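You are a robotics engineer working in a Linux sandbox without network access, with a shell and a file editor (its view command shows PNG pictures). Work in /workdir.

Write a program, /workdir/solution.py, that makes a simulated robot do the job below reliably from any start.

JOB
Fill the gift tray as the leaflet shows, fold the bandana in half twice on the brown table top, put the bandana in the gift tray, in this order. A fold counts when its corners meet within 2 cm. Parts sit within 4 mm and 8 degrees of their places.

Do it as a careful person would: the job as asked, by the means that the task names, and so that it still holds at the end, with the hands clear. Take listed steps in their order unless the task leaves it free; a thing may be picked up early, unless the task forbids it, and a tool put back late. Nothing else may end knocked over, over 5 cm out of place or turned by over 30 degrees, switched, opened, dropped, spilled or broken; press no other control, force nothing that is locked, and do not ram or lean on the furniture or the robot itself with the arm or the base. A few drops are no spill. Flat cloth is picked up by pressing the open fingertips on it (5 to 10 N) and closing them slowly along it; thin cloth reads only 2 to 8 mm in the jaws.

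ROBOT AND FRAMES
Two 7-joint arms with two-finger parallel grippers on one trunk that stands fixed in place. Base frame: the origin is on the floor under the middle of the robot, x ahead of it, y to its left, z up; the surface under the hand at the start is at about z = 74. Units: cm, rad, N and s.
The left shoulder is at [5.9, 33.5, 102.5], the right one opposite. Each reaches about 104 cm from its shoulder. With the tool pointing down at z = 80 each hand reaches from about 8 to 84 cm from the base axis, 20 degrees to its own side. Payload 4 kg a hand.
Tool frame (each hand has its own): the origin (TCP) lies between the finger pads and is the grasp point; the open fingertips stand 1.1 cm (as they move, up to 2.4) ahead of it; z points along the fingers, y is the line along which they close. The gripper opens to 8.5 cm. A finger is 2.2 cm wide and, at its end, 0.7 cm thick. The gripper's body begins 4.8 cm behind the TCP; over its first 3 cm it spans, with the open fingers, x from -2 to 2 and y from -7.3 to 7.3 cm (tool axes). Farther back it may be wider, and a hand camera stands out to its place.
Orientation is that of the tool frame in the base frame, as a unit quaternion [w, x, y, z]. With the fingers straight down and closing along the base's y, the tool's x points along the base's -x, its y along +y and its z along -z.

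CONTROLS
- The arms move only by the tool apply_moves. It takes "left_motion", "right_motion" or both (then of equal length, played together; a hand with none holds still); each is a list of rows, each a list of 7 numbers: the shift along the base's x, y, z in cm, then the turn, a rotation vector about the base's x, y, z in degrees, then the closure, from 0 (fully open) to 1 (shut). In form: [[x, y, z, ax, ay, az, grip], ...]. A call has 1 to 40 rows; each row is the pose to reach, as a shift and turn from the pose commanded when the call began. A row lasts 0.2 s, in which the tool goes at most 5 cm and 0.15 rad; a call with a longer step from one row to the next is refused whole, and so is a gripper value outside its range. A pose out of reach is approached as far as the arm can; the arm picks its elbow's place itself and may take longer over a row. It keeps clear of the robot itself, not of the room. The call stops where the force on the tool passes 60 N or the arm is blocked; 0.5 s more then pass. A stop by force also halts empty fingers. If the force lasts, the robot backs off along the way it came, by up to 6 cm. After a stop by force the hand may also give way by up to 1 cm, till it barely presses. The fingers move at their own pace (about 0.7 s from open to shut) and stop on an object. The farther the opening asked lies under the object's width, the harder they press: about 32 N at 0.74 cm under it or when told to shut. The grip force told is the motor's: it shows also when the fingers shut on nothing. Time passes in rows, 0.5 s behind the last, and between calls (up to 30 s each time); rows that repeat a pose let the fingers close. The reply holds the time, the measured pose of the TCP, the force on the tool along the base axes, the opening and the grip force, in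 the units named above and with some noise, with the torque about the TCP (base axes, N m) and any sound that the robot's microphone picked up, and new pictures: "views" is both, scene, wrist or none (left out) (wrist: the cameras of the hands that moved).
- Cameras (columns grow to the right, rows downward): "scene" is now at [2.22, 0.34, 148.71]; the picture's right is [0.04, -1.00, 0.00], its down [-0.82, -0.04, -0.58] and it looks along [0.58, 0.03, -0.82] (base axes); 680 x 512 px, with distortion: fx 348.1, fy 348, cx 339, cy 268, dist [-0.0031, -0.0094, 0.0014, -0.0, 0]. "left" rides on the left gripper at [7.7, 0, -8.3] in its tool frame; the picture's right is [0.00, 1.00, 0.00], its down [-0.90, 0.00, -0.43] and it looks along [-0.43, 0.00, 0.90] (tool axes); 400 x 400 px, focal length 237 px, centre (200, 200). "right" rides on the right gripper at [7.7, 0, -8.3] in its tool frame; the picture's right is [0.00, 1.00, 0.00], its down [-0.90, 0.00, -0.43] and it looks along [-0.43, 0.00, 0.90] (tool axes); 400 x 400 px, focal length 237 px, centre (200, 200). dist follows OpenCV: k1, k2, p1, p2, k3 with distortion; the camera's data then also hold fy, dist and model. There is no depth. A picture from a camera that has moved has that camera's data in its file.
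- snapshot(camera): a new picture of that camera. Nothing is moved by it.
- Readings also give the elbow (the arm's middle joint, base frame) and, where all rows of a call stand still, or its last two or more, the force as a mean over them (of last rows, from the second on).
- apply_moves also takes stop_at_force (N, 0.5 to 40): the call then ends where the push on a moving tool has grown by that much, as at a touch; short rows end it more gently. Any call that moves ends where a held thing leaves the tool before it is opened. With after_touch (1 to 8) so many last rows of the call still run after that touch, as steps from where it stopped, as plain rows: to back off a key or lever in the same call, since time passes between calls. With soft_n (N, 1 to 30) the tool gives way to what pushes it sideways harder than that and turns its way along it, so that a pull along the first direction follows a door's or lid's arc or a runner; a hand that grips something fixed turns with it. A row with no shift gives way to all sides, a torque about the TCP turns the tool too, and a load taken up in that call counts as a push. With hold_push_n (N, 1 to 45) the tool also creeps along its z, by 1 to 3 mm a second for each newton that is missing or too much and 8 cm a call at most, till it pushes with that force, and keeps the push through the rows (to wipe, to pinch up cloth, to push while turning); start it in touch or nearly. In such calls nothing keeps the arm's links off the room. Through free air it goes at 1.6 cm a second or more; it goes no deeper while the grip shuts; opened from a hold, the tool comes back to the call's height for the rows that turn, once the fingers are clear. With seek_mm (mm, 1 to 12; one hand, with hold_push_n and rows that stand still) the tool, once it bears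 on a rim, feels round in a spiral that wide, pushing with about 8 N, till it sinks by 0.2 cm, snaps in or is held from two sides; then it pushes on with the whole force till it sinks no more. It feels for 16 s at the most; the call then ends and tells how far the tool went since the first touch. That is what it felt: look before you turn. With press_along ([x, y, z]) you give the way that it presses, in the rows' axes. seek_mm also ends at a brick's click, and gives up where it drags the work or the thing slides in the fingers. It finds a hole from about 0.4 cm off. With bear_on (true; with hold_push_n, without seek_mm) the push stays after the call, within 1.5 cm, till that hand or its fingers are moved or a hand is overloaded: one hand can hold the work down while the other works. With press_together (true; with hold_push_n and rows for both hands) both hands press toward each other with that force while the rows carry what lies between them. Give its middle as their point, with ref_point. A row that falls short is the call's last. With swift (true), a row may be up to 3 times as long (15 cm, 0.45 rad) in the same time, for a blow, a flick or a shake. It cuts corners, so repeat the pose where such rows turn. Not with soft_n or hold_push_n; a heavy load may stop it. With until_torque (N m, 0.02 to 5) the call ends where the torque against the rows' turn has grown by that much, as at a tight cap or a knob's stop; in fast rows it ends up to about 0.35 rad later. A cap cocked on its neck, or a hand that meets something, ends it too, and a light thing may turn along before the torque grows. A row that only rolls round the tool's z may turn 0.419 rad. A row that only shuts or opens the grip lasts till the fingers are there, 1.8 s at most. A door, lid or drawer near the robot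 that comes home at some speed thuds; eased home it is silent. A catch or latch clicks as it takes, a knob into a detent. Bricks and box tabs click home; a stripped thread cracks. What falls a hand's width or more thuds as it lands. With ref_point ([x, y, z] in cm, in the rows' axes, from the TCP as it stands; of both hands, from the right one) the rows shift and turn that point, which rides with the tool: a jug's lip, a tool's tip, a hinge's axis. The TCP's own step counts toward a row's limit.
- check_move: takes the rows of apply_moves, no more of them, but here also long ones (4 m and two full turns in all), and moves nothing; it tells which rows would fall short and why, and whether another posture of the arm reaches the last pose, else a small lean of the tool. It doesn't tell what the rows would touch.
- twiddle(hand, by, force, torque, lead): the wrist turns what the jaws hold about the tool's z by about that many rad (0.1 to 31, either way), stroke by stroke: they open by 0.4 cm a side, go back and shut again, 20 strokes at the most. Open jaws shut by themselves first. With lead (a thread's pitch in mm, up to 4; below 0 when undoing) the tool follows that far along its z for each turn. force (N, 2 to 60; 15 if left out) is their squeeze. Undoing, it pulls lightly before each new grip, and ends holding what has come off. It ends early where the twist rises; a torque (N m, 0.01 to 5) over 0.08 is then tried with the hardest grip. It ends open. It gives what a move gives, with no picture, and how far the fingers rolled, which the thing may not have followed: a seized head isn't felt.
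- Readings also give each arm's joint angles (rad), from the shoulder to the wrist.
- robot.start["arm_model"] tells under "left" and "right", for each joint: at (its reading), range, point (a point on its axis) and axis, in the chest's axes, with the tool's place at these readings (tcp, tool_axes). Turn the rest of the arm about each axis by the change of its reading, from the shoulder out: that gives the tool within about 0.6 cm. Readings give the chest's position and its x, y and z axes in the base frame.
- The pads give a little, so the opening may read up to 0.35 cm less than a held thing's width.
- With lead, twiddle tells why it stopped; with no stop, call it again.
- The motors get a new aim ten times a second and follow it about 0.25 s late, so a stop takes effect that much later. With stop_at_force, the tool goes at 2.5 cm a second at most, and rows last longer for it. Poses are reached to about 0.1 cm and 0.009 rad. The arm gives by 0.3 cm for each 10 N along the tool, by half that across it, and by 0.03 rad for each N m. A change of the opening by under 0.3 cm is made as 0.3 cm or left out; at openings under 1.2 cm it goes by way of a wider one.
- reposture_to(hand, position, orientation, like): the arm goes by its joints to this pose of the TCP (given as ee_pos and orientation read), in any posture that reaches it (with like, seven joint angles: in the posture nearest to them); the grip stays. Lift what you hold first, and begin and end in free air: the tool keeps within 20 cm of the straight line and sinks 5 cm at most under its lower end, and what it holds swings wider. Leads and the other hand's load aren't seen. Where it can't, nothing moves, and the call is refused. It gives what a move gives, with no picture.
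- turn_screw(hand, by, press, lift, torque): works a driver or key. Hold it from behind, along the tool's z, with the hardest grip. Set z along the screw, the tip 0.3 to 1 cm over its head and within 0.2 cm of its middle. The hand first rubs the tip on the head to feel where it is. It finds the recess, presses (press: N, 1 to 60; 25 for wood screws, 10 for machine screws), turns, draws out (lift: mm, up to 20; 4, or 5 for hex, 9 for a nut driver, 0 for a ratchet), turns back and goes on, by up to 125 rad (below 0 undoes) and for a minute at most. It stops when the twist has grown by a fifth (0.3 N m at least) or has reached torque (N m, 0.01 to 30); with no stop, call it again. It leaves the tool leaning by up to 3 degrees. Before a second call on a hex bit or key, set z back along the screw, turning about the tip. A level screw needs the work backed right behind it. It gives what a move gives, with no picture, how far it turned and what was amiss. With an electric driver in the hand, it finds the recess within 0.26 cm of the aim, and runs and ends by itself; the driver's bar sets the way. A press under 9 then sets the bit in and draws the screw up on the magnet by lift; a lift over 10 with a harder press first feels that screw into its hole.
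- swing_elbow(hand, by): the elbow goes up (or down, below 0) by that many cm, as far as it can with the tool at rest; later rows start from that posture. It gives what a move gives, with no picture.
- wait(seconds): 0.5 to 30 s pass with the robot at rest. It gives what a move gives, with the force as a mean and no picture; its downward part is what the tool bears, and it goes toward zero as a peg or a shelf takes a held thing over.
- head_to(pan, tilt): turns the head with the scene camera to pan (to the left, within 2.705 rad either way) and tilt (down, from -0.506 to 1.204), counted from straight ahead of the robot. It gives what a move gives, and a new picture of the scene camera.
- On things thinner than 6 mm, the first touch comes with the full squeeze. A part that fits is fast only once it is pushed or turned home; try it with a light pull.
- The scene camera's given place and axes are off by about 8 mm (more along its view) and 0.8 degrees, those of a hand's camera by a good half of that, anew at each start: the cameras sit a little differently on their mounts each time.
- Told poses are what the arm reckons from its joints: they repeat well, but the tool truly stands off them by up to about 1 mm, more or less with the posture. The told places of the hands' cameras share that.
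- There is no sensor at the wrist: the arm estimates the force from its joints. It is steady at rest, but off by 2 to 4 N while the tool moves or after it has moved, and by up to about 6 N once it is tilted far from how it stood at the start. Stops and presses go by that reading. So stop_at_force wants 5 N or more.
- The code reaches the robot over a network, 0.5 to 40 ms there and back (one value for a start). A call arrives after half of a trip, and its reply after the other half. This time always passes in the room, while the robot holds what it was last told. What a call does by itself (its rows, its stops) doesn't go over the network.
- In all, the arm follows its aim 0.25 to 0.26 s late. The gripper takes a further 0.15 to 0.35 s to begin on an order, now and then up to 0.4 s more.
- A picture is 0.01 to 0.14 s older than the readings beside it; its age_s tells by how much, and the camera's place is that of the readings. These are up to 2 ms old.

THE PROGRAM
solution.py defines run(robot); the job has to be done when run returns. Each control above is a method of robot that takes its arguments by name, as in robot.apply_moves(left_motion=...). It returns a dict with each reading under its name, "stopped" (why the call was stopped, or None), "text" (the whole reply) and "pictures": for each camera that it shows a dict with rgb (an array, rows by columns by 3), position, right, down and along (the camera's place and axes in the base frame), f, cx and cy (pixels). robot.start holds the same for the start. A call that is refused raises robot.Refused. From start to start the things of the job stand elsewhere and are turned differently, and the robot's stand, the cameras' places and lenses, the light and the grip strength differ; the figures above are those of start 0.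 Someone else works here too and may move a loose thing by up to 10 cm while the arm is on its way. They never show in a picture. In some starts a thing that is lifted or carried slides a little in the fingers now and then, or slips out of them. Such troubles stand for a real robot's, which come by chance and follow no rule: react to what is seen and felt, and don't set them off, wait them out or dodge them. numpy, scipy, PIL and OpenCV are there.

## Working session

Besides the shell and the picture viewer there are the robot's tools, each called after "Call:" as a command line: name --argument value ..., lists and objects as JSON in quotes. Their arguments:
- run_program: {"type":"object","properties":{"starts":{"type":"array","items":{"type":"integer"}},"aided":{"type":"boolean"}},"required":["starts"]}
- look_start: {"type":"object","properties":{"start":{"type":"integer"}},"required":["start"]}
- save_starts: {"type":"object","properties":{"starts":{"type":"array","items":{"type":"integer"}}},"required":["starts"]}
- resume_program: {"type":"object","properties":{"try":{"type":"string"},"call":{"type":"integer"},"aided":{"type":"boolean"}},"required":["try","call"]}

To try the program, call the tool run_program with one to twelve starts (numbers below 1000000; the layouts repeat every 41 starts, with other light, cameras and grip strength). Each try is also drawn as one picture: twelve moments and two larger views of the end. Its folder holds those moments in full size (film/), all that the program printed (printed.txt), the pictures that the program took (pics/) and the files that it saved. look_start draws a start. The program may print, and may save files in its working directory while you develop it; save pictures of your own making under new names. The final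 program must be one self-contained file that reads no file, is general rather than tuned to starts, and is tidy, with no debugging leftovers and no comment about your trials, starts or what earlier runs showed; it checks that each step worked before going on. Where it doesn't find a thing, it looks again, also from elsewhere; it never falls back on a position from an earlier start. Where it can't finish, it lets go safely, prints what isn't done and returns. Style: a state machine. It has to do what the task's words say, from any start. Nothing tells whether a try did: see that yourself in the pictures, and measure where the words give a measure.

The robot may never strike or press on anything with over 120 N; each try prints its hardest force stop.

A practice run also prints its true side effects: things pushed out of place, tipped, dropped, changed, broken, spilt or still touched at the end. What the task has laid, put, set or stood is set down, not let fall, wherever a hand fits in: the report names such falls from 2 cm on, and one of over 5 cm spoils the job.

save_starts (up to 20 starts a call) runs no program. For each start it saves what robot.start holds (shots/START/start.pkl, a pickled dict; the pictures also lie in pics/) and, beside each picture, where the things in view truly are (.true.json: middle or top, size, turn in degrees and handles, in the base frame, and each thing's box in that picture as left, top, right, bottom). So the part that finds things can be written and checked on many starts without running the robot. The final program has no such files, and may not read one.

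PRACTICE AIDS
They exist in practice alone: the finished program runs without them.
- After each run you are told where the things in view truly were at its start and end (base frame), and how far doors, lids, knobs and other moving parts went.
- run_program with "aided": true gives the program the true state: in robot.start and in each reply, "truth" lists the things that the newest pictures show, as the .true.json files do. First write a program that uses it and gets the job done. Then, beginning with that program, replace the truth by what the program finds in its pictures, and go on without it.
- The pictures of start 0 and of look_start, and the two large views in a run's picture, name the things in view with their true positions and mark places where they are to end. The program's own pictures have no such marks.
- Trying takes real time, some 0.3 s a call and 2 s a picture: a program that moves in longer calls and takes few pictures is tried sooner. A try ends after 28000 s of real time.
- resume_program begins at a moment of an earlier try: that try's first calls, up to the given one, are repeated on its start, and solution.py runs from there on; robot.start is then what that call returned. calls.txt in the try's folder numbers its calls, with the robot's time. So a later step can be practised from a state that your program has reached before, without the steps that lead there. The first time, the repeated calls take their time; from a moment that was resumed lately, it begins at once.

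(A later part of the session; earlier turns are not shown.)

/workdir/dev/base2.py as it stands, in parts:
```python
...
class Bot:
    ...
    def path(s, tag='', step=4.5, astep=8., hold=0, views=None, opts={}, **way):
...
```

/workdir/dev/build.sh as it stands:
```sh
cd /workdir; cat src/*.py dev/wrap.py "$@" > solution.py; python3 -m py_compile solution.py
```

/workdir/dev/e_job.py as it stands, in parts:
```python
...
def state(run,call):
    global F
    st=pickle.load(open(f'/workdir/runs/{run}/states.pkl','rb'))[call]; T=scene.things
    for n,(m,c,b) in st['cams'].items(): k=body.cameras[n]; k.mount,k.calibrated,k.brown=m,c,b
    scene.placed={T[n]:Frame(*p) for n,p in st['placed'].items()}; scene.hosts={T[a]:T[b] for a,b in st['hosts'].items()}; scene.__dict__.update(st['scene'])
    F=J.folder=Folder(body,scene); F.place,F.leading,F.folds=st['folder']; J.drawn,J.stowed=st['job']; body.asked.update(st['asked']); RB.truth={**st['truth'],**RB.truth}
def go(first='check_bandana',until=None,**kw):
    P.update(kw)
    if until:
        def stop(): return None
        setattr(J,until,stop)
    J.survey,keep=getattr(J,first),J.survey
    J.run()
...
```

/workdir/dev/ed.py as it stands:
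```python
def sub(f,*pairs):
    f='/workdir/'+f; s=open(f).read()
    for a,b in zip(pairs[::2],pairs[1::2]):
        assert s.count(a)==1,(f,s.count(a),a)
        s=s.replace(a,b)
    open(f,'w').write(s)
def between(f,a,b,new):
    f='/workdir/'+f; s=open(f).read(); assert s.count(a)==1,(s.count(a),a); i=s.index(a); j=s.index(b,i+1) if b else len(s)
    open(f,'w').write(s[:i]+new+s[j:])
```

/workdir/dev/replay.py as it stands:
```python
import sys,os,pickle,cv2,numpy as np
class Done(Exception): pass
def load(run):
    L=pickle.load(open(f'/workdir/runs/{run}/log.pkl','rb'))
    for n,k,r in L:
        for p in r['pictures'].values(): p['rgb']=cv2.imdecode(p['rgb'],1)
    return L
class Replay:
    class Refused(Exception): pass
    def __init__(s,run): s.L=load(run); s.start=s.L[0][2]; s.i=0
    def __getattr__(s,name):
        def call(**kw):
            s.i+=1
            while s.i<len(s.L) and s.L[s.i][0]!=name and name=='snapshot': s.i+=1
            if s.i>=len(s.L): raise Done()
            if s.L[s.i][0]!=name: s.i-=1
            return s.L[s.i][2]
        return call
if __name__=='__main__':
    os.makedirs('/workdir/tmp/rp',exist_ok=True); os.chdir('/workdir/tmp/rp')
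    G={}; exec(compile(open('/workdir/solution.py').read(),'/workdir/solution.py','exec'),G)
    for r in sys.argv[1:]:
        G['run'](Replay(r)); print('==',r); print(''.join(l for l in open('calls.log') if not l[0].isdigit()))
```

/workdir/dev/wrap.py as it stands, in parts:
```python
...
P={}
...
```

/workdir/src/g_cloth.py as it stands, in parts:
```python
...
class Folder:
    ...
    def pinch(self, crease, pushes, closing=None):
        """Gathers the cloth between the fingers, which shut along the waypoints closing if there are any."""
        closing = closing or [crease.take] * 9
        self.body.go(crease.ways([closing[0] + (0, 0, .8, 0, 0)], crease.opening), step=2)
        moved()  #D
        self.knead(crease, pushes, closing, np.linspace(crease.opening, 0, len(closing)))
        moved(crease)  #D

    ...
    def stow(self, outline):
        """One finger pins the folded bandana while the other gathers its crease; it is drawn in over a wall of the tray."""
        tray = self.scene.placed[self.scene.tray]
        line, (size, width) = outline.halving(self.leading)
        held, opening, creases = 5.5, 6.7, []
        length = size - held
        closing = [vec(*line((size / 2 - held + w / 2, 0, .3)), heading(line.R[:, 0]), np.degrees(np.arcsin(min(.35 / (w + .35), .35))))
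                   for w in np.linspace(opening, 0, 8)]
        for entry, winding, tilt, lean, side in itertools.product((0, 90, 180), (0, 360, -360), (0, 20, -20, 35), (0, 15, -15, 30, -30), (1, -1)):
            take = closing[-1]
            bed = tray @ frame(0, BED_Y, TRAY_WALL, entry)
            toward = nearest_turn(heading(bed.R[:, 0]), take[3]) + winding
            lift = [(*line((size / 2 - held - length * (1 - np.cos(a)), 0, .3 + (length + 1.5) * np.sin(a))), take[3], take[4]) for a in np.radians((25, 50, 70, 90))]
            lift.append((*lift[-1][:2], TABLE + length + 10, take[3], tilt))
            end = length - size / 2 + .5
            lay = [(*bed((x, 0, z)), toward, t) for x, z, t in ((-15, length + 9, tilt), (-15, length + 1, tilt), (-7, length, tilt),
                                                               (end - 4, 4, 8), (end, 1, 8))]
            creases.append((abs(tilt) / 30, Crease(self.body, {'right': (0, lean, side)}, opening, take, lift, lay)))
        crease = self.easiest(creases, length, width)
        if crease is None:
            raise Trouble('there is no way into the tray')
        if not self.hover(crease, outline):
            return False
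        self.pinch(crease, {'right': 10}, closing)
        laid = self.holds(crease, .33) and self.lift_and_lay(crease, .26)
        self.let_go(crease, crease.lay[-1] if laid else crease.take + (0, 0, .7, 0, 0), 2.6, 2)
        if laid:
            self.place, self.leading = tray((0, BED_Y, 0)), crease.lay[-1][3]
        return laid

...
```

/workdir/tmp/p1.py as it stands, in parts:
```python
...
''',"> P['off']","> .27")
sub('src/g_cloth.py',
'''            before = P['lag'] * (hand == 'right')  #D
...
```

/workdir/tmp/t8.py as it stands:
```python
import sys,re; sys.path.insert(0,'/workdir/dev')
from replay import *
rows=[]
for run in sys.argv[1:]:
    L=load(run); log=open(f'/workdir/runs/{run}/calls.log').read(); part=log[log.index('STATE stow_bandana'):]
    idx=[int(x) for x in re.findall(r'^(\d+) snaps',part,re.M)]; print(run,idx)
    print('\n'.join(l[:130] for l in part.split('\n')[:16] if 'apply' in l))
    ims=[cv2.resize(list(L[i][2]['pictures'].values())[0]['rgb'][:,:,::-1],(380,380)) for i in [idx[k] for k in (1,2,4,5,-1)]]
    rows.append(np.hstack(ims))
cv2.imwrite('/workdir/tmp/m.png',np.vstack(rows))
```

```bash
cd /workdir; python3 tmp/t8.py 093_start55 093_start48 093_start50 093_start62 | cut -c1-140; for s in 48 50 57 62; do grep -h '^!' runs/093_start$s/calls.log | grep -A7 'seen2' | head -8; done
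```

```text
093_start55 [235, 237, 239, 243, 245, 249, 250, 258, 260, 261]
234 apply t434.4 r735  r[23] [62.33  9.72 81.22] F[1.3, -0.9, -1.3] w6.84 g0.1 q[ 1.  -1.   0.2] 
236 apply t436.3 r739  r[3] [62.33  6.85 76.99] F[1.4, 0.2, -2.6] w6.84 g0.0 q[ 1.1 -1.  -0.1] 
238 apply t440.1 r756  r[16] [62.06  9.49 77.08] F[1.6, -1.1, -1.5] w0.4 g37.6 q[ 0.9 -0.9  0.2] 
240 apply t441.5 r763  r[4] [62.12 10.12 80.29] F[1.6, -0.2, -1.8] w0.4 g38.4 q[ 1.  -0.9  0.2] 
241 apply t450.0 r807  r[40] [ 76.44 -22.95  97.24] F[-0.2, -0.4, -1.6] w0.4 g37.7 q[ 1.2 -0.9 -0.2] 
242 apply t454.7 r830  r[20] [ 87.24 -53.43  96.93] F[1.2, -0.5, -2.6] w0.4 g38.4 q[ 1.3 -1.  -1. ] 
093_start48 [472, 474, 476, 479, 481, 485, 486, 492, 493]
471 apply t1069.8 r1742  r[7] [56.51  9.99 81.02] F[0.2, -1.0, 0.7] w6.67 g0.0 q[-0.2  0.8 -0.4] 
473 apply t1071.7 r1744  r[3] [56.53  7.15 76.68] F[0.3, -0.6, 0.9] w6.67 g0.0 q[ 0.   1.  -0.6] 
475 apply t1075.9 r1772  r[16] [56.39  9.81 76.96] F[0.6, -2.6, 2.8] w0.52 g17.3 q[-0.2  0.7 -0.4] 
477 apply t1077.2 r1782  r[4] [56.49 10.41 80.02] F[1.4, -1.0, -1.1] w0.49 g17.6 q[-0.2  0.8 -0.4] 
478 apply t1085.8 r1826  r[40] [ 56.89 -25.93  96.5 ] F[1.2, 0.1, 1.5] w0.49 g17.7 q[-0.4  1.2  0.3] 
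480 apply t1090.9 r1854  r[23] [ 57.95 -42.97  77.76] F[1.7, -0.4, 0.5] w0.49 g16.5 q[-0.1  0.8  0.4] 
093_start50 [225, 227, 229, 233, 235, 239, 240, 248, 249, 257, 258, 266, 267, 275, 276, 284, 285]
224 apply t422.0 r771  r[16] [52.64  9.78 80.84] F[-2.3, -2.3, -1.3] w6.67 g0.1 q[-0.1  0.7 -0.4] 
226 apply t423.2 r773  r[3] [52.55  7.14 76.95] F[-1.0, -0.3, -0.9] w6.67 g0.1 q[ 0.1  0.9 -0.6] 
228 apply t427.0 r793  r[16] [52.71  9.46 76.94] F[-0.9, -0.3, -0.1] w0.71 g15.3 q[-0.1  0.6 -0.4] 
230 apply t428.4 r801  r[4] [52.65 10.26 80.06] F[-0.4, -0.9, -1.4] w0.69 g14.7 q[-0.1  0.7 -0.4] 
231 apply t436.9 r836  r[40] [ 57.09 -26.43  97.13] F[0.9, -0.8, -0.9] w0.69 g14.8 q[-0.   1.2  0.1] 
232 apply t438.2 r840  r[4] [ 57.35 -28.37  97.19] F[0.1, -1.2, 0.1] w0.69 g15.2 q[-0.   1.2  0.1] 
093_start62 [223, 225, 227, 231, 233, 237, 238, 244, 245]
222 apply t396.8 r721  r[23] [52.39  5.6  80.93] F[-1.2, -0.4, -3.7] w6.76 g0.1 q[ 0.9 -1.1  0.3] 
224 apply t398.0 r724  r[3] [52.46  2.55 76.9 ] F[1.3, 3.3, 1.4] w6.76 g0.1 q[ 1.  -1.2  0. ] 
226 apply t401.7 r743  r[16] [52.41  5.32 76.85] F[-1.6, 0.8, -1.4] w0.65 g18.3 q[ 0.8 -1.1  0.3] 
228 apply t403.1 r751  r[4] [52.42  5.95 80.15] F[-0.7, 0.7, -2.9] w0.65 g17.7 q[ 0.9 -1.1  0.3] 
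229 apply t411.6 r789  r[40] [ 53.15 -30.    97.42] F[1.2, 3.1, -2.9] w0.59 g16.8 q[ 1.6 -1.1 -1. ] 
230 apply t417.1 r818  r[25] [ 55.62 -73.13  97.11] F[-0.5, 5.2, -0.4] w0.53 g38.8 q[ 1.6 -1.6 -2.4] 
! seen2 1.0 al 0.4 -0.0 -0.6 0.2 sd 0.2 0.1 -0.2 -0.1 top 76.2
! crease 1.2 [ 0  0 -1] [ 56.46  10.58 -89.55] [ 57.9  -42.7  -86.63]
! pinch at -11.4 -11.0 -10.4 -11.2 in -0.2 -0.3 -0.3 -0.2 tilt -19.75 w 0.52
! hang 2.4 al 0.4 -0.5 -0.9 0.9 sd 0.3 -0.6 -0.6 0.9 top 97.2 0.49
! laid 1.6 al 0.4 -0.5 -0.4 0.4 sd 0.7 -0.5 -0.7 0.6 top 78.6 0.49
! seen2 1.6 al 0.4 -0.5 -0.4 0.4 sd 0.7 -0.5 -0.7 0.6 top 77.9
! seen2 1.5 al 0.4 -0.2 -0.2 0.1 sd 0.7 -0.5 -0.7 0.6 top 77.1 0.0
! END insert -0.03 0.06 -0.00 silver ring 0.02 -0.19 0.00 | cloth 1.5 at -0.1 0.4 top 77.1 real 1896
! seen2 0.8 al 0.3 -0.0 -0.4 0.2 sd 0.0 0.2 -0.1 -0.2 top 75.7
! crease 1.0 [ 0  0 -1] [ 52.66  10.43 -90.63] [ 54.28 -45.87 -99.68]
! pinch at -11.6 -11.3 -10.9 -11.5 in -1.5 -1.5 -1.5 -1.1 tilt -19.86 w 0.71
! hang 2.9 al 0.7 -0.7 -1.3 1.3 sd -0.1 0.1 -0.0 0.1 z -0.0 -0.2 -0.5 0.8 top 97.6 0.69
! laid 0.8 al 0.2 0.1 0.1 -0.4 sd 0.0 0.0 -0.2 0.1 top 78.1 0.71
! seen2 0.7 al 0.1 0.1 0.1 -0.3 sd 0.0 0.1 -0.2 -0.0 top 77.1
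! seen2 0.9 al 0.2 0.2 0.1 -0.5 sd 0.1 0.2 -0.1 -0.3 top 76.8 0.0
! seen2 0.9 al 0.2 0.2 0.1 -0.5 sd 0.1 0.2 -0.1 -0.3 top 76.8 0.0
! seen2 1.1 al 0.4 0.1 -0.6 0.2 sd 0.2 0.2 -0.3 -0.1 top 76.0
! crease 1.3 [ 0  0 -1] [ 58.38  10.5  -91.65] [  61.79  -52.18 -107.98]
! pinch at -11.6 -11.3 -10.7 -11.4 in -1.2 -1.2 -1.1 -1.2 tilt -20.18 w 0.65
! hang 1.5 al 0.1 0.1 -0.7 0.5 sd -0.0 0.4 0.0 -0.3 z -0.0 -0.3 -0.3 0.6 top 97.0 0.65
! laid 0.5 al 0.2 -0.0 -0.1 -0.0 sd 0.1 0.0 -0.0 -0.1 top 78.1 0.65
! seen2 0.5 al 0.2 -0.0 -0.1 -0.0 sd 0.1 0.0 -0.0 -0.1 top 77.2
! seen2 0.5 al 0.2 -0.0 -0.1 -0.0 sd 0.1 0.0 -0.0 -0.1 top 76.6 0.0
! END divider 0.02 -0.19 -0.00 insert 0.24 0.05 -0.00 silver ring -0.14 -0.16 0.00 | cloth 0.5 at -0.1 -1.2 top 76.6 real 974
! seen2 1.1 al 0.4 0.1 -0.7 0.2 sd 0.2 0.1 -0.2 -0.0 top 76.0
! crease 1.6 [0 0 1] [ 52.42   6.12 -90.2 ] [  61.56  -56.53 -289.38]
! pinch at -11.8 -11.5 -10.8 -11.7 in -0.8 -0.8 -0.7 -0.7 tilt -19.75 w 0.65
! hang 1.8 al 0.0 -0.1 -0.2 0.3 sd -0.1 -0.1 0.7 -0.5 z 0.2 -0.1 -0.6 0.6 top 97.6 0.53
! laid 0.8 al 0.1 0.0 0.0 -0.1 sd -0.1 0.0 0.3 -0.2 top 78.1 0.53
! seen2 0.8 al 0.1 0.0 -0.0 -0.1 sd -0.1 -0.0 0.4 -0.3 top 77.2
! seen2 0.8 al 0.0 0.1 -0.0 -0.1 sd -0.1 0.0 0.4 -0.3 top 76.6 0.0
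! END divider -0.00 -0.16 -0.00 insert 0.05 0.05 -0.00 | cloth 0.8 at -0.4 -1.0 top 76.6 real 917
```

View /workdir/tmp/m.png

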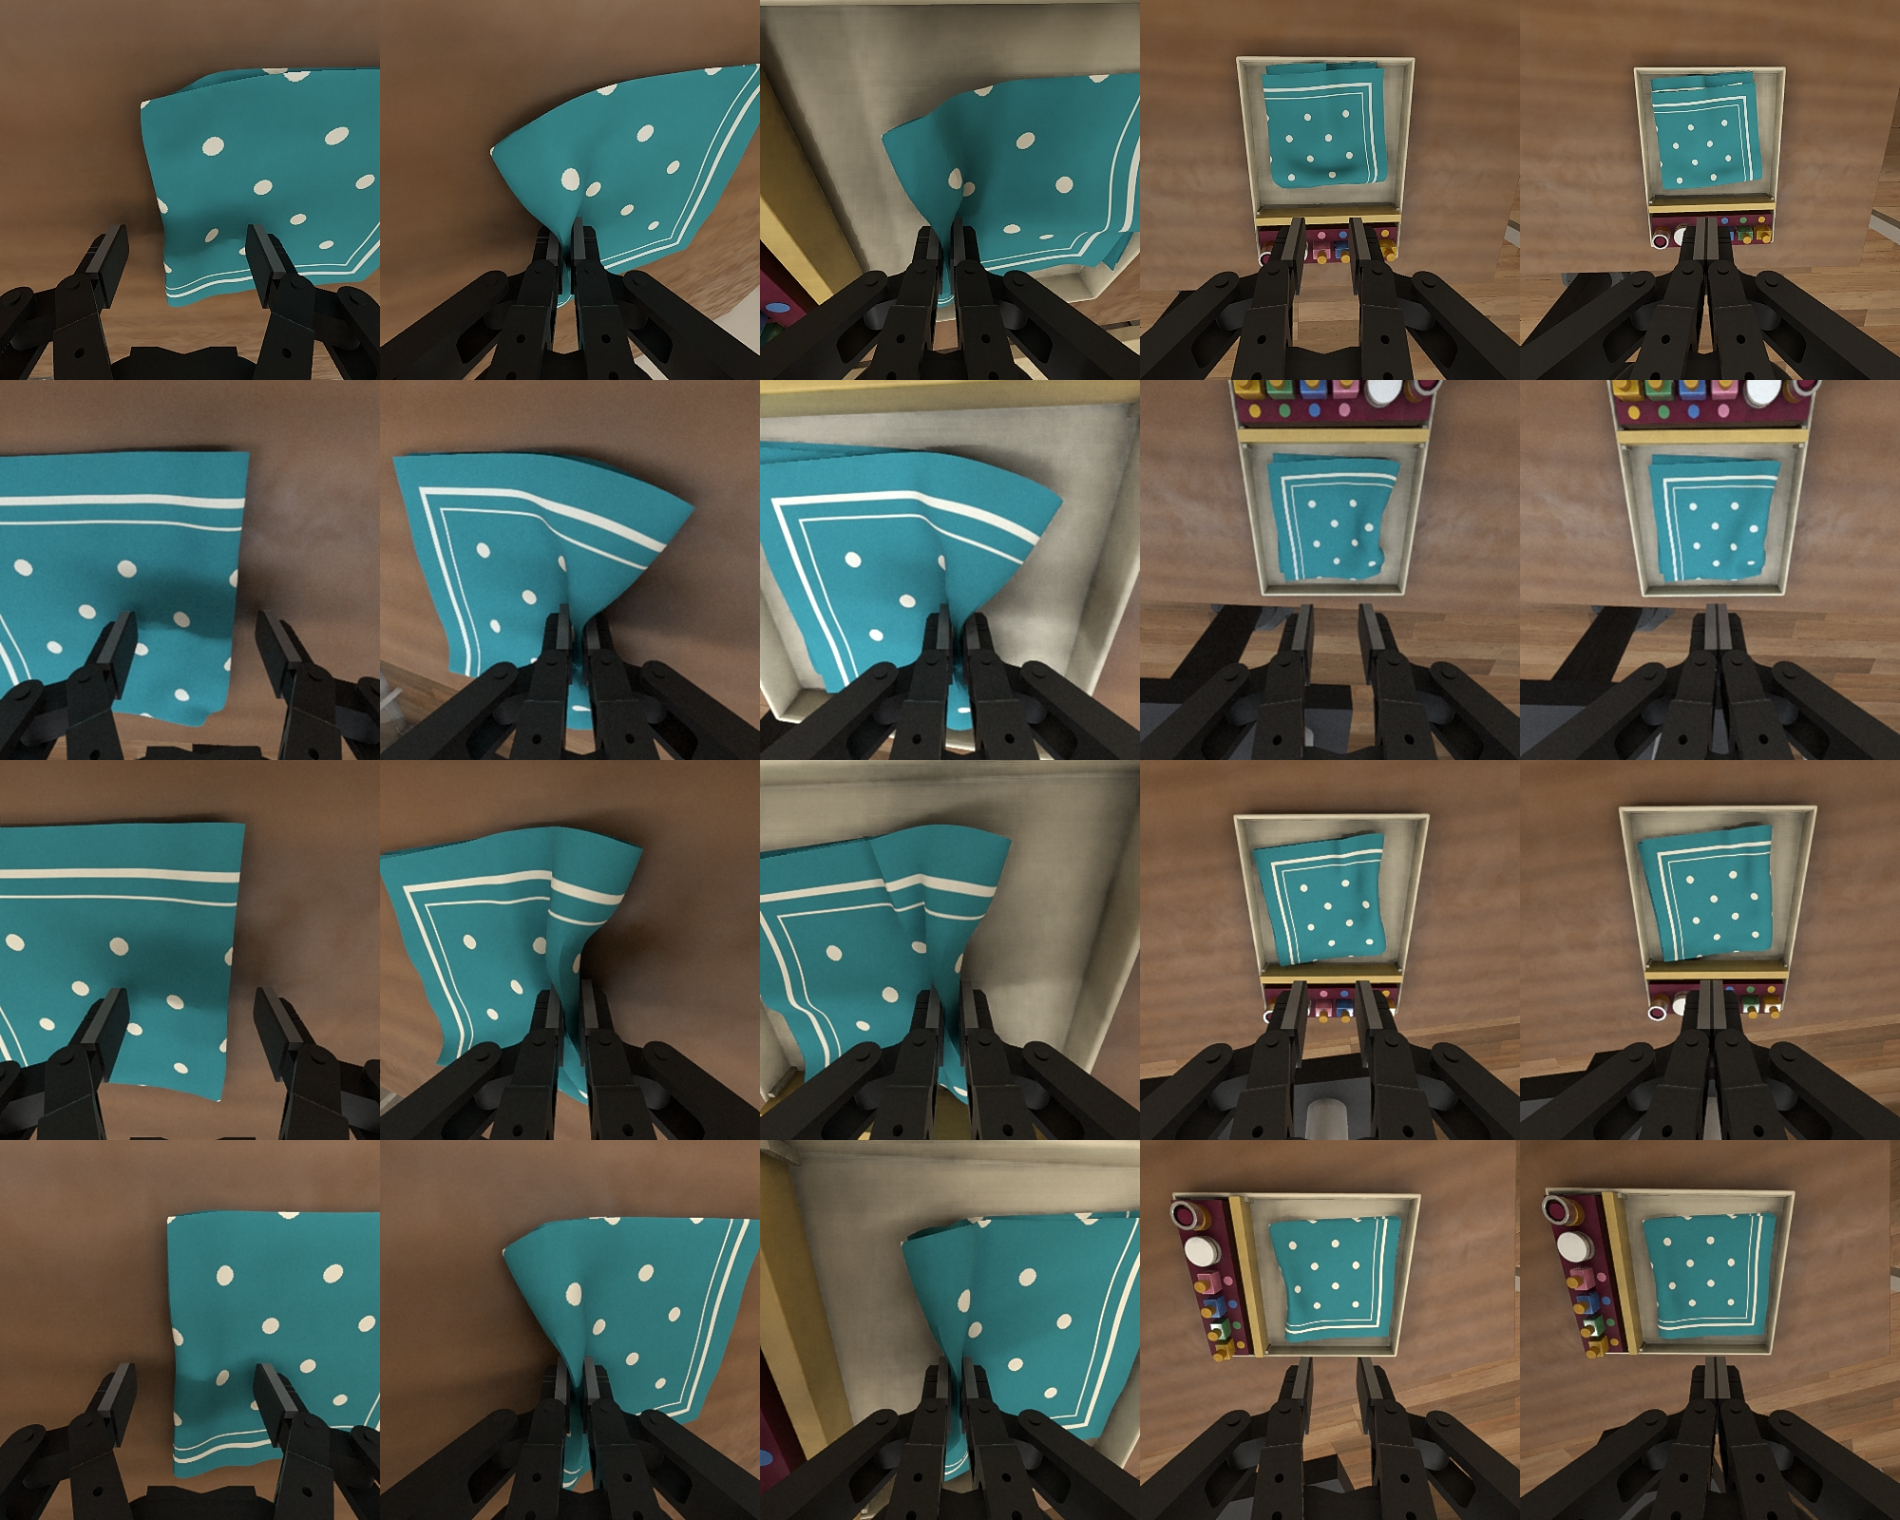

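```bash
cd /workdir; cp -r src tmp/src_093b; cat > tmp/e1.py <<'EOF'
import sys; sys.path.insert(0,'dev')
from ed import *
sub('src/g_cloth.py',
"held, opening, creases = 5.5, 6.7, []","held, opening, creases = P.get('held',5.5), P.get('held',5.5)+1.2, []",
"for w in np.linspace(opening, 0, 8)]","for w in np.linspace(opening, 0, P.get('n',8))]",
"self.pinch(crease, {'right': 10}, closing)","self.pinch(crease, {'right': P.get('push',10)}, closing)",
"np.degrees(np.arcsin(min(.35 / (w + .35), .35)))","np.degrees(np.arcsin(min(P.get('rise',.35) / (w + .35), P.get('cap',.35))))",
)
EOF
python3 tmp/e1.py; sh dev/build.sh dev/e_job.py; cat > tmp/queue.txt <<'EOF'
state('093_start55',228); go(until='smooth_bandana',held=6.8)
state('093_start55',228); go(until='smooth_bandana',push=20)
state('093_start55',228); go(until='smooth_bandana',n=16)
state('093_start55',228); go(until='smooth_bandana',rise=.2,cap=.15)
EOF
```

```text
(no output)
```

Call:
resume_program --try "093_start55" --call 228 --aided true

```text
start 55: the program ran to its end; ended at 466 s after 22 calls; force stops 0; side effects: none; picture: runs/094_start55/film.png
truly, at the start (base frame, cm): gift tray middle [70.1, -54.0, 75.5], turned 91.0 degrees; divider bar middle [89.7, -17.2, 75.8], turned -89.0 degrees; velvet insert middle [72.8, -19.7, 77.3], turned -94.0 degrees; yellow miniature middle [51.4, -33.8, 76.5], turned -14.0 degrees; green miniature middle [69.7, -33.4, 76.5], turned 41.0 degrees; blue miniature middle [59.4, -13.3, 76.5], turned -1.0 degrees; pink miniature middle [63.3, -4.5, 76.5], turned 94.0 degrees; hand cream pot middle [62.8, -37.4, 75.6], turned -79.0 degrees; gold scarf ring middle [61.5, -29.9, 74.7], turned -162.0 degrees; silver scarf ring middle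 [60.5, -21.1, 74.7], turned 87.0 degrees; bandana middle [71.7, 18.8, 74.2], its own corners [[55.3, 34.8, 74.2], [55.2, 3.0, 74.1], [87.8, 2.0, 74.3], [88.4, 35.0, 74.1]], 94% lying open; brown table top top [85.5, -13.0, 74.0], turned -90.0 degrees; gift tray top [73.9, -53.9, 74.4], turned 91.0 degrees
truly, at the end (base frame, cm): gift tray middle [69.6, -54.4, 75.5], turned 91.0 degrees; divider bar middle [62.8, -54.6, 76.2], turned -89.0 degrees; velvet insert middle [58.7, -54.6, 77.7], turned 91.0 degrees; yellow miniature middle [58.9, -62.8, 79.1], turned -89.0 degrees; green miniature middle [58.8, -59.8, 79.1], turned -89.0 degrees; blue miniature middle [58.7, -56.6, 79.1], turned -89.0 degrees; pink miniature middle [58.6, -53.5, 79.1], turned 91.0 degrees; hand cream pot middle [58.5, -49.9, 78.2], turned -77.0 degrees; gold scarf ring middle [58.5, -46.3, 78.9], turned -170.0 degrees; silver scarf ring middle [58.5, -46.3, 80.4], turned 79.0 degrees; bandana middle [76.5, -54.4, 75.2], its own corners [[83.0, -61.9, 76.3], [84.7, -61.1, 78.4], [84.6, -61.6, 78.2], [82.8, -62.3, 76.3]], 24% lying open; brown table top top [85.5, -13.0, 74.0], turned -90.0 degrees; gift tray top [73.4, -54.3, 74.4], turned 91.0 degrees
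ok
! job state('093_start55',228); go(until='smooth_bandana',held=6.8)
! seen2 1.5 al 0.5 0.2 -0.9 0.2 sd 0.4 0.2 -0.4 -0.1 top 76.0
! crease 4.0 [ 0 15  1] [ 62.78  11.6  -90.3 ] [  71.37  -54.48 -178.7 ]
! pinch at -10.5 -10.2 -9.2 -10.3 in -1.4 -1.4 -1.4 -1.3 tilt -19.39 w 1.04
! hang 5.5 al -0.2 0.7 -0.2 -0.4 sd -0.2 0.8 0.6 -1.1 z 1.9 -2.3 -2.3 2.7 top 96.2 1.01
! laid 3.0 al -0.8 0.9 0.8 -1.0 sd -0.2 0.6 0.1 -0.6 z -0.9 1.1 0.9 -0.9 top 78.5 1.01
! seen2 3.1 al -0.8 0.9 0.8 -1.0 sd -0.2 0.6 0.1 -0.6 z -1.0 1.1 0.9 -1.0 top 78.4
! END divider -0.08 -0.13 -0.00 insert -0.01 0.04 -0.00 | cloth 3.1 at -0.1 -3.0 top 78.4 real 128
```

Call:
resume_program --try "093_start55" --call 228 --aided true

```text
start 55: the program ran to its end; ended at 466 s after 22 calls; force stops 0; side effects: none; picture: runs/095_start55/film.png
truly, at the start (base frame, cm): gift tray middle [70.1, -54.0, 75.5], turned 91.0 degrees; divider bar middle [89.7, -17.2, 75.8], turned -89.0 degrees; velvet insert middle [72.8, -19.7, 77.3], turned -94.0 degrees; yellow miniature middle [51.4, -33.8, 76.5], turned -14.0 degrees; green miniature middle [69.7, -33.4, 76.5], turned 41.0 degrees; blue miniature middle [59.4, -13.3, 76.5], turned -1.0 degrees; pink miniature middle [63.3, -4.5, 76.5], turned 94.0 degrees; hand cream pot middle [62.8, -37.4, 75.6], turned -79.0 degrees; gold scarf ring middle [61.5, -29.9, 74.7], turned -162.0 degrees; silver scarf ring middle [60.5, -21.1, 74.7], turned 87.0 degrees; bandana middle [71.7, 18.8, 74.2], its own corners [[55.3, 34.8, 74.2], [55.2, 3.0, 74.1], [87.8, 2.0, 74.3], [88.4, 35.0, 74.1]], 94% lying open; brown table top top [85.5, -13.0, 74.0], turned -90.0 degrees; gift tray top [73.9, -53.9, 74.4], turned 91.0 degrees
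truly, at the end (base frame, cm): gift tray middle [69.6, -54.4, 75.5], turned 91.0 degrees; divider bar middle [62.8, -54.6, 76.2], turned -89.0 degrees; velvet insert middle [58.7, -54.6, 77.7], turned 91.0 degrees; yellow miniature middle [58.9, -62.8, 79.1], turned -89.0 degrees; blue miniature middle [58.7, -56.6, 79.1], turned -89.0 degrees; pink miniature middle [58.6, -53.5, 79.1], turned 91.0 degrees; hand cream pot middle [58.5, -49.9, 78.2], turned -77.0 degrees; gold scarf ring middle [58.5, -46.3, 78.9], turned -170.0 degrees; silver scarf ring middle [58.5, -46.3, 80.4], turned 79.0 degrees; bandana middle [75.3, -54.7, 75.0], its own corners [[82.8, -61.9, 76.4], [83.7, -61.6, 77.2], [83.5, -61.8, 76.8], [82.6, -62.5, 76.4]], 25% lying open; brown table top top [85.5, -13.0, 74.0], turned -90.0 degrees; gift tray top [73.4, -54.3, 74.4], turned 91.0 degrees
ok
! job state('093_start55',228); go(until='smooth_bandana',push=20)
! seen2 1.5 al 0.5 0.2 -0.9 0.2 sd 0.4 0.2 -0.4 -0.1 top 76.0
! crease 4.0 [ 0 15  1] [ 62.79  10.32 -90.38] [  70.06  -54.51 -178.7 ]
! pinch at -11.8 -11.5 -10.5 -11.6 in -1.3 -1.9 -1.8 -1.2 tilt -19.43 w 0.5
! hang 3.2 al 0.0 0.3 -0.1 -0.2 sd 0.0 0.6 0.3 -1.0 z 0.7 -1.0 -1.3 1.6 top 97.2 0.5
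! laid 1.6 al -0.4 0.6 0.4 -0.5 sd 0.1 0.3 0.1 -0.5 z -0.3 0.5 0.1 -0.3 top 78.5 0.5
! seen2 1.6 al -0.3 0.6 0.4 -0.6 sd 0.1 0.3 0.1 -0.5 z -0.3 0.5 0.1 -0.3 top 77.3
! END divider -0.08 -0.13 -0.00 insert -0.01 0.04 -0.00 | cloth 1.6 at -0.4 -1.8 top 77.3 real 118
```

Call:
resume_program --try "093_start55" --call 228 --aided true

```text
start 55: the program ran to its end; ended at 466 s after 22 calls; force stops 0; side effects: none; picture: runs/096_start55/film.png
truly, at the start (base frame, cm): gift tray middle [70.1, -54.0, 75.5], turned 91.0 degrees; divider bar middle [89.7, -17.2, 75.8], turned -89.0 degrees; velvet insert middle [72.8, -19.7, 77.3], turned -94.0 degrees; yellow miniature middle [51.4, -33.8, 76.5], turned -14.0 degrees; green miniature middle [69.7, -33.4, 76.5], turned 41.0 degrees; blue miniature middle [59.4, -13.3, 76.5], turned -1.0 degrees; pink miniature middle [63.3, -4.5, 76.5], turned 94.0 degrees; hand cream pot middle [62.8, -37.4, 75.6], turned -79.0 degrees; gold scarf ring middle [61.5, -29.9, 74.7], turned -162.0 degrees; silver scarf ring middle [60.5, -21.1, 74.7], turned 87.0 degrees; bandana middle [71.7, 18.8, 74.2], its own corners [[55.3, 34.8, 74.2], [55.2, 3.0, 74.1], [87.8, 2.0, 74.3], [88.4, 35.0, 74.1]], 94% lying open; brown table top top [85.5, -13.0, 74.0], turned -90.0 degrees; gift tray top [73.9, -53.9, 74.4], turned 91.0 degrees
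truly, at the end (base frame, cm): gift tray middle [69.6, -54.4, 75.5], turned 91.0 degrees; divider bar middle [62.8, -54.6, 76.2], turned -89.0 degrees; velvet insert middle [58.7, -54.6, 77.7], turned 91.0 degrees; yellow miniature middle [58.9, -62.8, 79.1], turned -89.0 degrees; blue miniature middle [58.7, -56.6, 79.1], turned -89.0 degrees; pink miniature middle [58.6, -53.5, 79.1], turned 91.0 degrees; hand cream pot middle [58.5, -49.9, 78.2], turned -77.0 degrees; gold scarf ring middle [58.5, -46.3, 78.9], turned -170.0 degrees; silver scarf ring middle [58.5, -46.3, 80.4], turned 79.0 degrees; bandana middle [75.1, -54.6, 75.0], its own corners [[82.9, -61.8, 76.2], [83.5, -61.5, 77.0], [83.5, -61.8, 76.3], [82.9, -62.0, 76.4]], 25% lying open; brown table top top [85.5, -13.0, 74.0], turned -90.0 degrees; gift tray top [73.4, -54.3, 74.4], turned 91.0 degrees
ok
! job state('093_start55',228); go(until='smooth_bandana',n=16)
! seen2 1.5 al 0.5 0.2 -0.9 0.2 sd 0.4 0.2 -0.4 -0.1 top 76.0
! crease 4.0 [ 0 15  1] [ 62.77  10.3  -90.32] [  70.07  -54.51 -178.7 ]
! pinch at -11.8 -11.5 -10.5 -11.6 in -1.4 -2.1 -2.1 -1.3 tilt -19.34 w 0.4
! hang 2.8 al -0.0 0.5 -0.2 -0.2 sd 0.1 0.3 0.0 -0.5 z 0.9 -0.8 -1.4 1.4 top 97.2 0.4
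! laid 1.0 al -0.3 0.3 0.3 -0.4 sd -0.0 0.3 -0.0 -0.2 z -0.3 0.4 -0.2 -0.1 top 78.4 0.4
! seen2 1.0 al -0.3 0.3 0.3 -0.3 sd -0.0 0.3 -0.0 -0.2 z -0.3 0.5 -0.2 -0.1 top 77.5
! END divider -0.08 -0.13 -0.00 insert -0.01 0.04 -0.00 | cloth 1.0 at -0.3 -1.6 top 77.5 real 183
```

Call:
resume_program --try "093_start55" --call 228 --aided true

```text
start 55: the program ran to its end; ended at 466 s after 22 calls; force stops 0; side effects: none; picture: runs/097_start55/film.png
truly, at the start (base frame, cm): gift tray middle [70.1, -54.0, 75.5], turned 91.0 degrees; divider bar middle [89.7, -17.2, 75.8], turned -89.0 degrees; velvet insert middle [72.8, -19.7, 77.3], turned -94.0 degrees; yellow miniature middle [51.4, -33.8, 76.5], turned -14.0 degrees; green miniature middle [69.7, -33.4, 76.5], turned 41.0 degrees; blue miniature middle [59.4, -13.3, 76.5], turned -1.0 degrees; pink miniature middle [63.3, -4.5, 76.5], turned 94.0 degrees; hand cream pot middle [62.8, -37.4, 75.6], turned -79.0 degrees; gold scarf ring middle [61.5, -29.9, 74.7], turned -162.0 degrees; silver scarf ring middle [60.5, -21.1, 74.7], turned 87.0 degrees; bandana middle [71.7, 18.8, 74.2], its own corners [[55.3, 34.8, 74.2], [55.2, 3.0, 74.1], [87.8, 2.0, 74.3], [88.4, 35.0, 74.1]], 94% lying open; brown table top top [85.5, -13.0, 74.0], turned -90.0 degrees; gift tray top [73.9, -53.9, 74.4], turned 91.0 degrees
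truly, at the end (base frame, cm): gift tray middle [69.6, -54.4, 75.5], turned 91.0 degrees; divider bar middle [62.8, -54.6, 76.2], turned -89.0 degrees; velvet insert middle [58.7, -54.6, 77.7], turned 91.0 degrees; yellow miniature middle [58.9, -62.8, 79.1], turned -89.0 degrees; blue miniature middle [58.7, -56.6, 79.1], turned -89.0 degrees; pink miniature middle [58.6, -53.5, 79.1], turned 91.0 degrees; hand cream pot middle [58.5, -49.9, 78.2], turned -77.0 degrees; gold scarf ring middle [58.5, -46.3, 78.9], turned -170.0 degrees; silver scarf ring middle [58.5, -46.3, 80.4], turned 79.0 degrees; bandana middle [74.9, -54.5, 75.1], its own corners [[82.9, -62.3, 74.8], [82.7, -61.8, 74.7], [83.5, -61.4, 75.7], [82.8, -62.7, 75.0]], 25% lying open; brown table top top [85.5, -13.0, 74.0], turned -90.0 degrees; gift tray top [73.4, -54.3, 74.4], turned 91.0 degrees
ok
! job state('093_start55',228); go(until='smooth_bandana',rise=.2,cap=.15)
! seen2 1.5 al 0.5 0.2 -0.9 0.2 sd 0.4 0.2 -0.4 -0.1 top 76.0
! crease 4.0 [ 0 15  1] [ 62.75  10.29 -90.43] [  70.06  -54.51 -178.7 ]
! pinch at -11.9 -11.6 -10.6 -11.7 in -0.7 -0.7 -0.6 -0.8 tilt -8.05 w 0.4
! hang 4.0 al 0.2 -0.0 -0.8 0.7 sd -0.3 0.2 0.9 -0.8 z 0.7 0.2 -2.1 1.2 top 97.0 0.4
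! laid 1.6 al -0.1 -0.2 0.6 -0.2 sd -0.2 0.3 0.6 -0.6 z -0.2 -0.4 0.6 0.0 top 78.3 0.4
! seen2 1.6 al -0.1 -0.3 0.5 -0.2 sd -0.2 0.3 0.6 -0.6 z -0.2 -0.3 0.7 -0.0 top 77.8
! END divider -0.08 -0.13 -0.00 insert -0.01 0.04 -0.00 | cloth 1.6 at -0.2 -1.4 top 77.8 real 186
```

```bash
cd /workdir; for d in runs/0[3-9]*; do f=$d/calls.log; [ -f $f ] || continue; if grep -q 'stow\|tray' $f && grep -q '^! job' $f; then echo "$(basename $d) $(grep -h '^! job' $f | cut -c7-110) :: $(grep -h '^! \(hang\|laid\|pinch\)' $f | tail -3 | cut -c3-75 | sed 's/ al .*top/ top/; s/pinch at .* in/in/' | tr '\n' '|')"; fi; done | cut -c1-230 | tail -50; ls dev tmp | tr '\n' ' '
```

```text
036_start3 state(3);RB.head_to(pan=-.2,tilt=1.0);stow() :: pinch max 3.3 along [-0.1 -0.9 -1.2  2. ] side [ 0.1 -0.3 -0.3  0.5] z [-|hang max 5.6 along [ 1.6 -1.1 -2.7  2. ] side [ 1.8 -1.2 -1.8  1. ] z [ 0|laid max 1.8 along [ 0.
045_start3 state(3); cloth() :: 
046_start3 state(3); cloth() :: hang pairs 1.4(1.4 -0.1 0.2) 1.9(1.7 -0.7 0.4) top 91.7 0.21 0.21|hang 3.7 x -0.3 0.1 -0.6 0.9 y 1.8 -1.2 -0.8 0.2 z -1.7 0.5 0.3 0.8 top 9|
062_start3 f2() :: 
063_start3 f2() :: 
064_start3 f2() :: 
065_start3 f2() :: 
070_start3 seq(b2=4,ls=((0,22),),p2=25) :: in 0.4 0.1 0.3 0.4 tilt -0.24 w 0.31|in 2.4 1.7 2.1 2.8 tilt -0.24 w 1.04 0.31|
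071_start3 seq(b2=4,ls=((0,22),),p2=10,lift=2.5) :: in 0.3 0.3 0.5 0.2 tilt 0.10 w 0.39|in 0.5 0.8 1.0 0.4 tilt -0.23 w 0.39|in 1.4 3.4 3.8 3.2 tilt -0.23 w 0.75 0.39|
072_start3 seq2(a2=3.5,ls=((0,20),),go=True) :: in -0.8 -0.8 -0.8 -1.1 tilt -0.23 w 0.31|hang 3.6 top |laid 3.3 top 78.5 0.31 0.31|
083_start3 state(3); at((54,13.5),270); cloth(2,3); F.outline(4) :: in -0.1 -0.1 -0.1 -0.1 tilt -20.07 w 0.4|hang 1.2 top 97.3 0.47|laid 0.8 top 78.5 0.47|
088_start6 old(6); go(until='stow_bandana',e1=2,w1=5.5) :: in 2.6 3.3 3.7 3.0 tilt -0.07 w 0.36 0.36|hang 4.5 top|laid 1.8 top 77.9 0.36 0.36|
089_start6 old(6); go(until='stow_bandana',e1=2,w1=3.5) :: in 3.8 2.0 2.2 4.2 tilt 0.15 w 0.41 0.27|hang 4.8 al 0.5 -0.3 -1.0 0.8 sd -0.9 1.5 0.8 -1.5 z 1.2 -1.7 -1.4 1.9 to|laid 4.3 top 77.5 0.41 0.27|
090_start6 state('089_start6',24); go(until='stow_bandana',d2=.1,w2=6) :: in 2.7 2.7 2.9 2.8 tilt 0.23 w 0.36 0.36|hang 1.7 top 93.1 0.36 0.36|laid 1.0 top 77.5 0.36 0.36|
091_start6 state('089_start6',24); go(until='stow_bandana',d2=.1,w2=6,p2=dict(left=15,right=15),lag=0) :: in 2.7 2.9 3.0 3.0 tilt -0.04 w 0.36 0.41|hang 2.1 top 93.0 0.36 0.41|laid 1.3 top 77.6 0.36 0.36|
094_start55 state('093_start55',228); go(until='smooth_bandana',held=6.8) :: in -1.4 -1.4 -1.4 -1.3 tilt -19.39 w 1.04|hang 5.5 al -0.2 0.7 -0.2 -0.4 sd -0.2 0.8 0.6 -1.1 z 1.9 -2.3 -2.3 2.7 t|laid 3.0 al -0.8 0.9 0.8 -1.0 sd -0.2
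095_start55 state('093_start55',228); go(until='smooth_bandana',push=20) :: in -1.3 -1.9 -1.8 -1.2 tilt -19.43 w 0.5|hang 3.2 top|laid 1.6 top|
096_start55 state('093_start55',228); go(until='smooth_bandana',n=16) :: in -1.4 -2.1 -2.1 -1.3 tilt -19.34 w 0.4|hang 2.8 al -0.0 0.5 -0.2 -0.2 sd 0.1 0.3 0.0 -0.5 z 0.9 -0.8 -1.4 1.4 to|laid 1.0 al -0.3 0.3 0.3 -0.4 sd -0.0 0.3 
097_start55 state('093_start55',228); go(until='smooth_bandana',rise=.2,cap=.15) :: in -0.7 -0.7 -0.6 -0.8 tilt -8.05 w 0.4|hang 4.0 top|laid 1.6 al -0.1 -0.2 0.6 -0.2 sd -0.2 0.3 0.6 -0.6 z -0.2 -0.4 0.6 0.0 t|
dev: base0.py base1.py base2.py build.sh c_lib.py cl1.py colstat.py e_cloth.py e_job.py e_parts.py e_survey.py ed.py kin.py kin0.py meas.py mont.py off.py ov.py replay.py show.py slides.py snaps.py state.py truth.py vz.py wrap.py  tmp: a.png b.png c.png col.pkl comp.py e.py e1.py k.py k1.txt k2.txt leaf0.png m.png m1.png m2.png m3.png m38.png m39.png m4.png m40.png m41.png m42.png m43.png m44.png m5.png ov.py ov0.png ov1.png ov2.png ov3.png ov4.png ov5.png ov6.png p1.py pin.py queue.txt r.py reach.py rp s_0.png s_1.png s_2.png s_3.png s_4.png s_5.png s_6.png s_7.png src_093b st.py state_17.pkl state_2.pkl state_25.pkl state_3.pkl state_6.pkl state_9.pkl t.py t1.py t2.py t3.py t4.py t5.py t6.py t7.py t8.py x.pkl 
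```

```bash
cd /workdir; for d in runs/07[3-9]* runs/08[0-7]*; do f=$d/calls.log; [ -f $f ] || continue; echo "== $(basename $d)"; grep -h '^!' $f | grep -v 'sym\|pairs' | cut -c3-120 | tail -9; done | cut -c1-130 | tail -90
```

```text
== 077_start3
job state(3); scene.park('left','right'); dr(3,-4,5,0,-1.2); dr(3,-9,8,-1.2,0); dr(8,-4,5,0,-1.2); dr(8,-9,8,-1.2,0); 
== 078_start3
(3, -4, 5, 0, -1.2) dal -0.3 -0.4 -0.4 -0.3 dsd -1.3 -1.2 -1.2 -1.3 -> 3.3
(3, -9, 8, -1.2, 0) dal -0.8 -0.8 -0.9 -0.9 dsd 0.3 0.2 0.3 0.2 -> 3.4
(8, -4, 5, 0, -1.2) dal -0.1 -0.1 0.0 -0.1 dsd -1.2 -1.1 -1.1 -1.1 -> 3.3
(8, -9, 8, -1.2, 0) dal -1.1 -1.1 -1.1 -1.1 dsd 0.2 0.1 0.1 0.1 -> 3.3
(16, -4, 5, 0, 1.2) dal 0.1 0.2 0.1 0.1 dsd 1.2 1.2 1.2 1.3 -> 3.3
(8, -4, 11, 0, 1.2) dal 0.3 0.2 0.3 0.3 dsd 1.2 1.1 1.1 1.2 -> 3.4
(8, -4, 11, 1.2, 0) dal 0.7 0.7 0.7 0.7 dsd -0.2 -0.1 -0.1 -0.2 -> 3.3
(8, -4, 3, 1.2, 0) dal 1.1 1.1 1.1 1.1 dsd 0.0 0.0 -0.1 0.0 -> 3.4
end 3.4 al 1.2 -0.4 -1.3 0.5 sd 1.2 -0.7 -1.2 0.7 top 77.1 0.0
== 079_start3
job f1()
crease 2.7 [-10.67   0.     1.  ] [10.67  0.   -1.  ] [ 53.51  16.61 193.33] [ 51.   4. 180.]
pinch at 16.5 16.3 -16.3 -16.6 in 1.7 1.4 1.5 1.5 tilt -0.23 w 0.21 0.21
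== 080_start3
job f2()
crease 4.2 [ 4.73  0.   -1.  ] [-4.93 25.    1.  ] [ 57.75   4.97 270.19] [ 54.     8.   270.19]
pinch at -16.1 16.9 17.3 -16.1 in 2.2 3.0 3.3 2.3 tilt -0.08 w 0.39 0.44
mirror 1.8 0.92
hang 2.0 al 0.1 -0.3 -0.8 1.1 sd 0.5 0.1 -0.4 -0.2 z -0.1 -0.3 -0.2 0.5 top 92.7 0.39 0.39
laid 1.5 al 0.3 0.1 -0.6 0.2 sd 0.5 -0.1 -0.7 0.2 top 77.5 0.39 0.39
second_fold 1.6 al 0.4 0.0 -0.7 0.3 sd 0.6 -0.1 -0.6 0.2 top 76.2
== 081_start3
job f2(lag=2,p2=dict(left=25,right=15))
crease 4.2 [ 4.74  0.   -1.  ] [-4.94 25.    1.  ] [ 57.76   4.96 270.25] [ 54.     8.   270.25]
pinch at -16.1 16.9 17.3 -16.1 in 2.2 2.9 3.1 2.4 tilt -0.00 w 0.36 0.39
mirror -0.8 0.94
hang 1.7 al 0.2 0.0 -0.9 0.6 sd 0.3 0.0 -0.2 -0.2 z -0.1 -0.2 -0.2 0.5 top 92.5 0.36 0.39
laid 0.9 al 0.2 0.1 -0.5 0.2 sd 0.3 0.2 -0.3 -0.1 top 77.4 0.36 0.39
second_fold 0.9 al 0.3 0.1 -0.5 0.2 sd 0.2 0.1 -0.2 -0.2 top 75.9
== 082_start3
job f2(seq=True)
crease 4.2 [ 4.75  0.   -1.  ] [-4.95 25.    1.  ] [ 57.78   4.96 270.22] [ 54.     8.   270.22]
pinch at -16.1 16.9 17.3 -16.1 in 3.1 3.4 3.8 3.5 tilt 0.18 w 0.39
pinch at -13.1 13.4 13.4 -12.7 in -0.9 -0.8 -0.8 -1.2 tilt 0.15 w 0.47
mirror -0.1 0.97
hang 2.9 al -0.2 -0.5 -1.0 1.8 sd 0.3 0.1 -0.1 -0.2 top 93.4 0.39 0.44
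laid 0.9 al 0.2 -0.0 -0.4 0.3 sd 0.2 0.0 -0.4 0.1 top 78.3 0.39 0.47
second_fold 0.9 al 0.2 -0.1 -0.4 0.2 sd 0.2 0.0 -0.3 0.1 top 76.3
== 083_start3
job state(3); at((54,13.5),270); cloth(2,3); F.outline(4)
crease 2.0 [0 0 1] [ 54.38  10.64 -90.92] [  55.82  -50.99 -247.  ]
pinch at -11.3 -11.1 -10.5 -11.2 in -0.1 -0.1 -0.1 -0.1 tilt -20.07 w 0.47
hang 1.2 al 0.2 0.0 -0.6 0.4 sd 0.5 0.1 -0.2 -0.5 top 97.3 0.47
laid 0.8 al 0.2 0.1 -0.3 0.1 sd 0.3 0.1 -0.3 -0.1 top 78.5 0.47
stow 0.9 al 0.3 0.0 -0.3 0.1 sd 0.4 0.0 -0.3 -0.1 top 77.9
== 084_start3
job state(3); at((57,-54),113); pat(2); pat(5); pat(3.5,w=8); pat(4,run=1.5); F.outline(4)
pat 0.9 al 0.2 0.1 -0.4 0.0 sd 0.4 -0.0 -0.3 -0.1 top 77.5
pat 0.9 al 0.2 0.1 -0.4 0.0 sd 0.4 -0.0 -0.3 -0.1 top 77.5
pat 0.9 al 0.2 0.1 -0.4 0.1 sd 0.4 0.0 -0.2 -0.1 top 77.5
pat 0.8 al 0.2 0.1 -0.3 0.0 sd 0.3 0.1 -0.3 -0.1 top 77.5
== 085_start2
crease 0.2 [ 0  0 -1] [  66.49   22.87 -158.48] [  69.79   14.49 -158.48]
crease 0.5 [ 0 15 -1] [  68.01   19.17 -158.18] [  71.36   10.82 -158.18]
crease 0.8 [ 0 15 -1] [  70.84   12.   -159.82] [  73.95    3.55 -159.82]
crease 1.8 [ 0 30 -1] [  72.63    7.45 -159.2 ] [  75.82   -0.96 -159.2 ]
fold_once None the bandana is out of reach
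fold_once None the bandana is out of reach
fold_once None the bandana is out of reach
GAVE UP the first fold
END divider 0.08 -0.19 -0.00 insert 0.05 0.10 -0.00 green 0.04 -0.16 -0.00 | cloth 46.8 at 40.2 36.3 top 75.3 real 644
== 085_start6
laid 1.4 al 0.2 -0.1 -0.4 0.2 sd 0.3 0.6 -0.8 -0.1 top 77.3 0.36 0.36
seen2 1.5 al 0.2 -0.1 -0.4 0.3 sd 0.3 0.6 -0.8 -0.1 top 76.7
crease 1.5 [ 0  0 -1] [ 51.55  10.09 -87.77] [ 50.31 -40.4   -0.99]
pinch at -11.4 -11.1 -10.7 -11.4 in -1.4 -1.4 -1.4 -1.3 tilt -19.86 w 1.12
hang 3.4 al 0.7 -0.6 -1.2 1.1 sd -1.1 1.0 0.7 -0.7 z 1.0 -0.6 -1.1 0.7 top 97.3 0.68
laid 1.6 al -0.6 0.0 0.5 0.0 sd -0.6 0.3 0.6 -0.3 top 78.3 0.68
seen2 1.5 al -0.5 0.0 0.4 0.1 sd -0.6 0.4 0.6 -0.3 top 77.7
seen2 1.6 al -0.5 0.2 0.6 -0.4 sd -0.5 0.3 0.6 -0.4 top 76.8 0.0
END insert 0.41 0.05 -0.00 | cloth 1.6 at -1.1 0.1 top 76.8 real 934
== 086_start6
job old(6); go(until='fold_again')
draw [55.61 28.74] -79 [56.65  7.06] -92 [12.22  9.01]
crease 2.6 [-13.56   0.     1.  ] [13.56  0.   -1.  ] [ 55.59   8.24 180.89] [ 54.   4. 180.]
pinch at 16.3 16.3 -16.6 -16.5 in 2.9 1.2 1.4 1.3 tilt -0.25 w 0.2 0.2
END insert 0.41 0.05 -0.00 | cloth 34.3 at 13.2 44.8 top 76.1 real 142
== 087_start6
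crease 2.6 [-14.71   0.     1.  ] [14.71  0.   -1.  ] [ 55.81   8.73 179.  ] [ 54.   4. 180.]
pinch at 16.4 16.6 -16.6 -16.3 in 2.4 1.5 1.3 1.4 tilt 0.08 w 0.24 0.24
{'w1': 3}
crease 2.6 [-14.71   0.     1.  ] [14.71  0.   -1.  ] [ 55.69   8.82 179.22] [ 54.   4. 180.]
pinch at 16.1 16.6 -16.5 -16.0 in 1.0 1.5 1.3 0.7 tilt 0.00 w 0.24 0.24
{'w1': 6}
crease 2.6 [-14.61   0.     1.  ] [14.61  0.   -1.  ] [ 55.69   8.88 178.28] [ 54.   4. 180.]
pinch at 15.7 16.4 -16.5 -15.6 in 3.0 2.5 2.7 2.1 tilt 0.24 w 0.24 0.24
END insert 0.41 0.05 -0.00 | cloth 46.9 at 7.8 49.4 top 75.3 real 572
```

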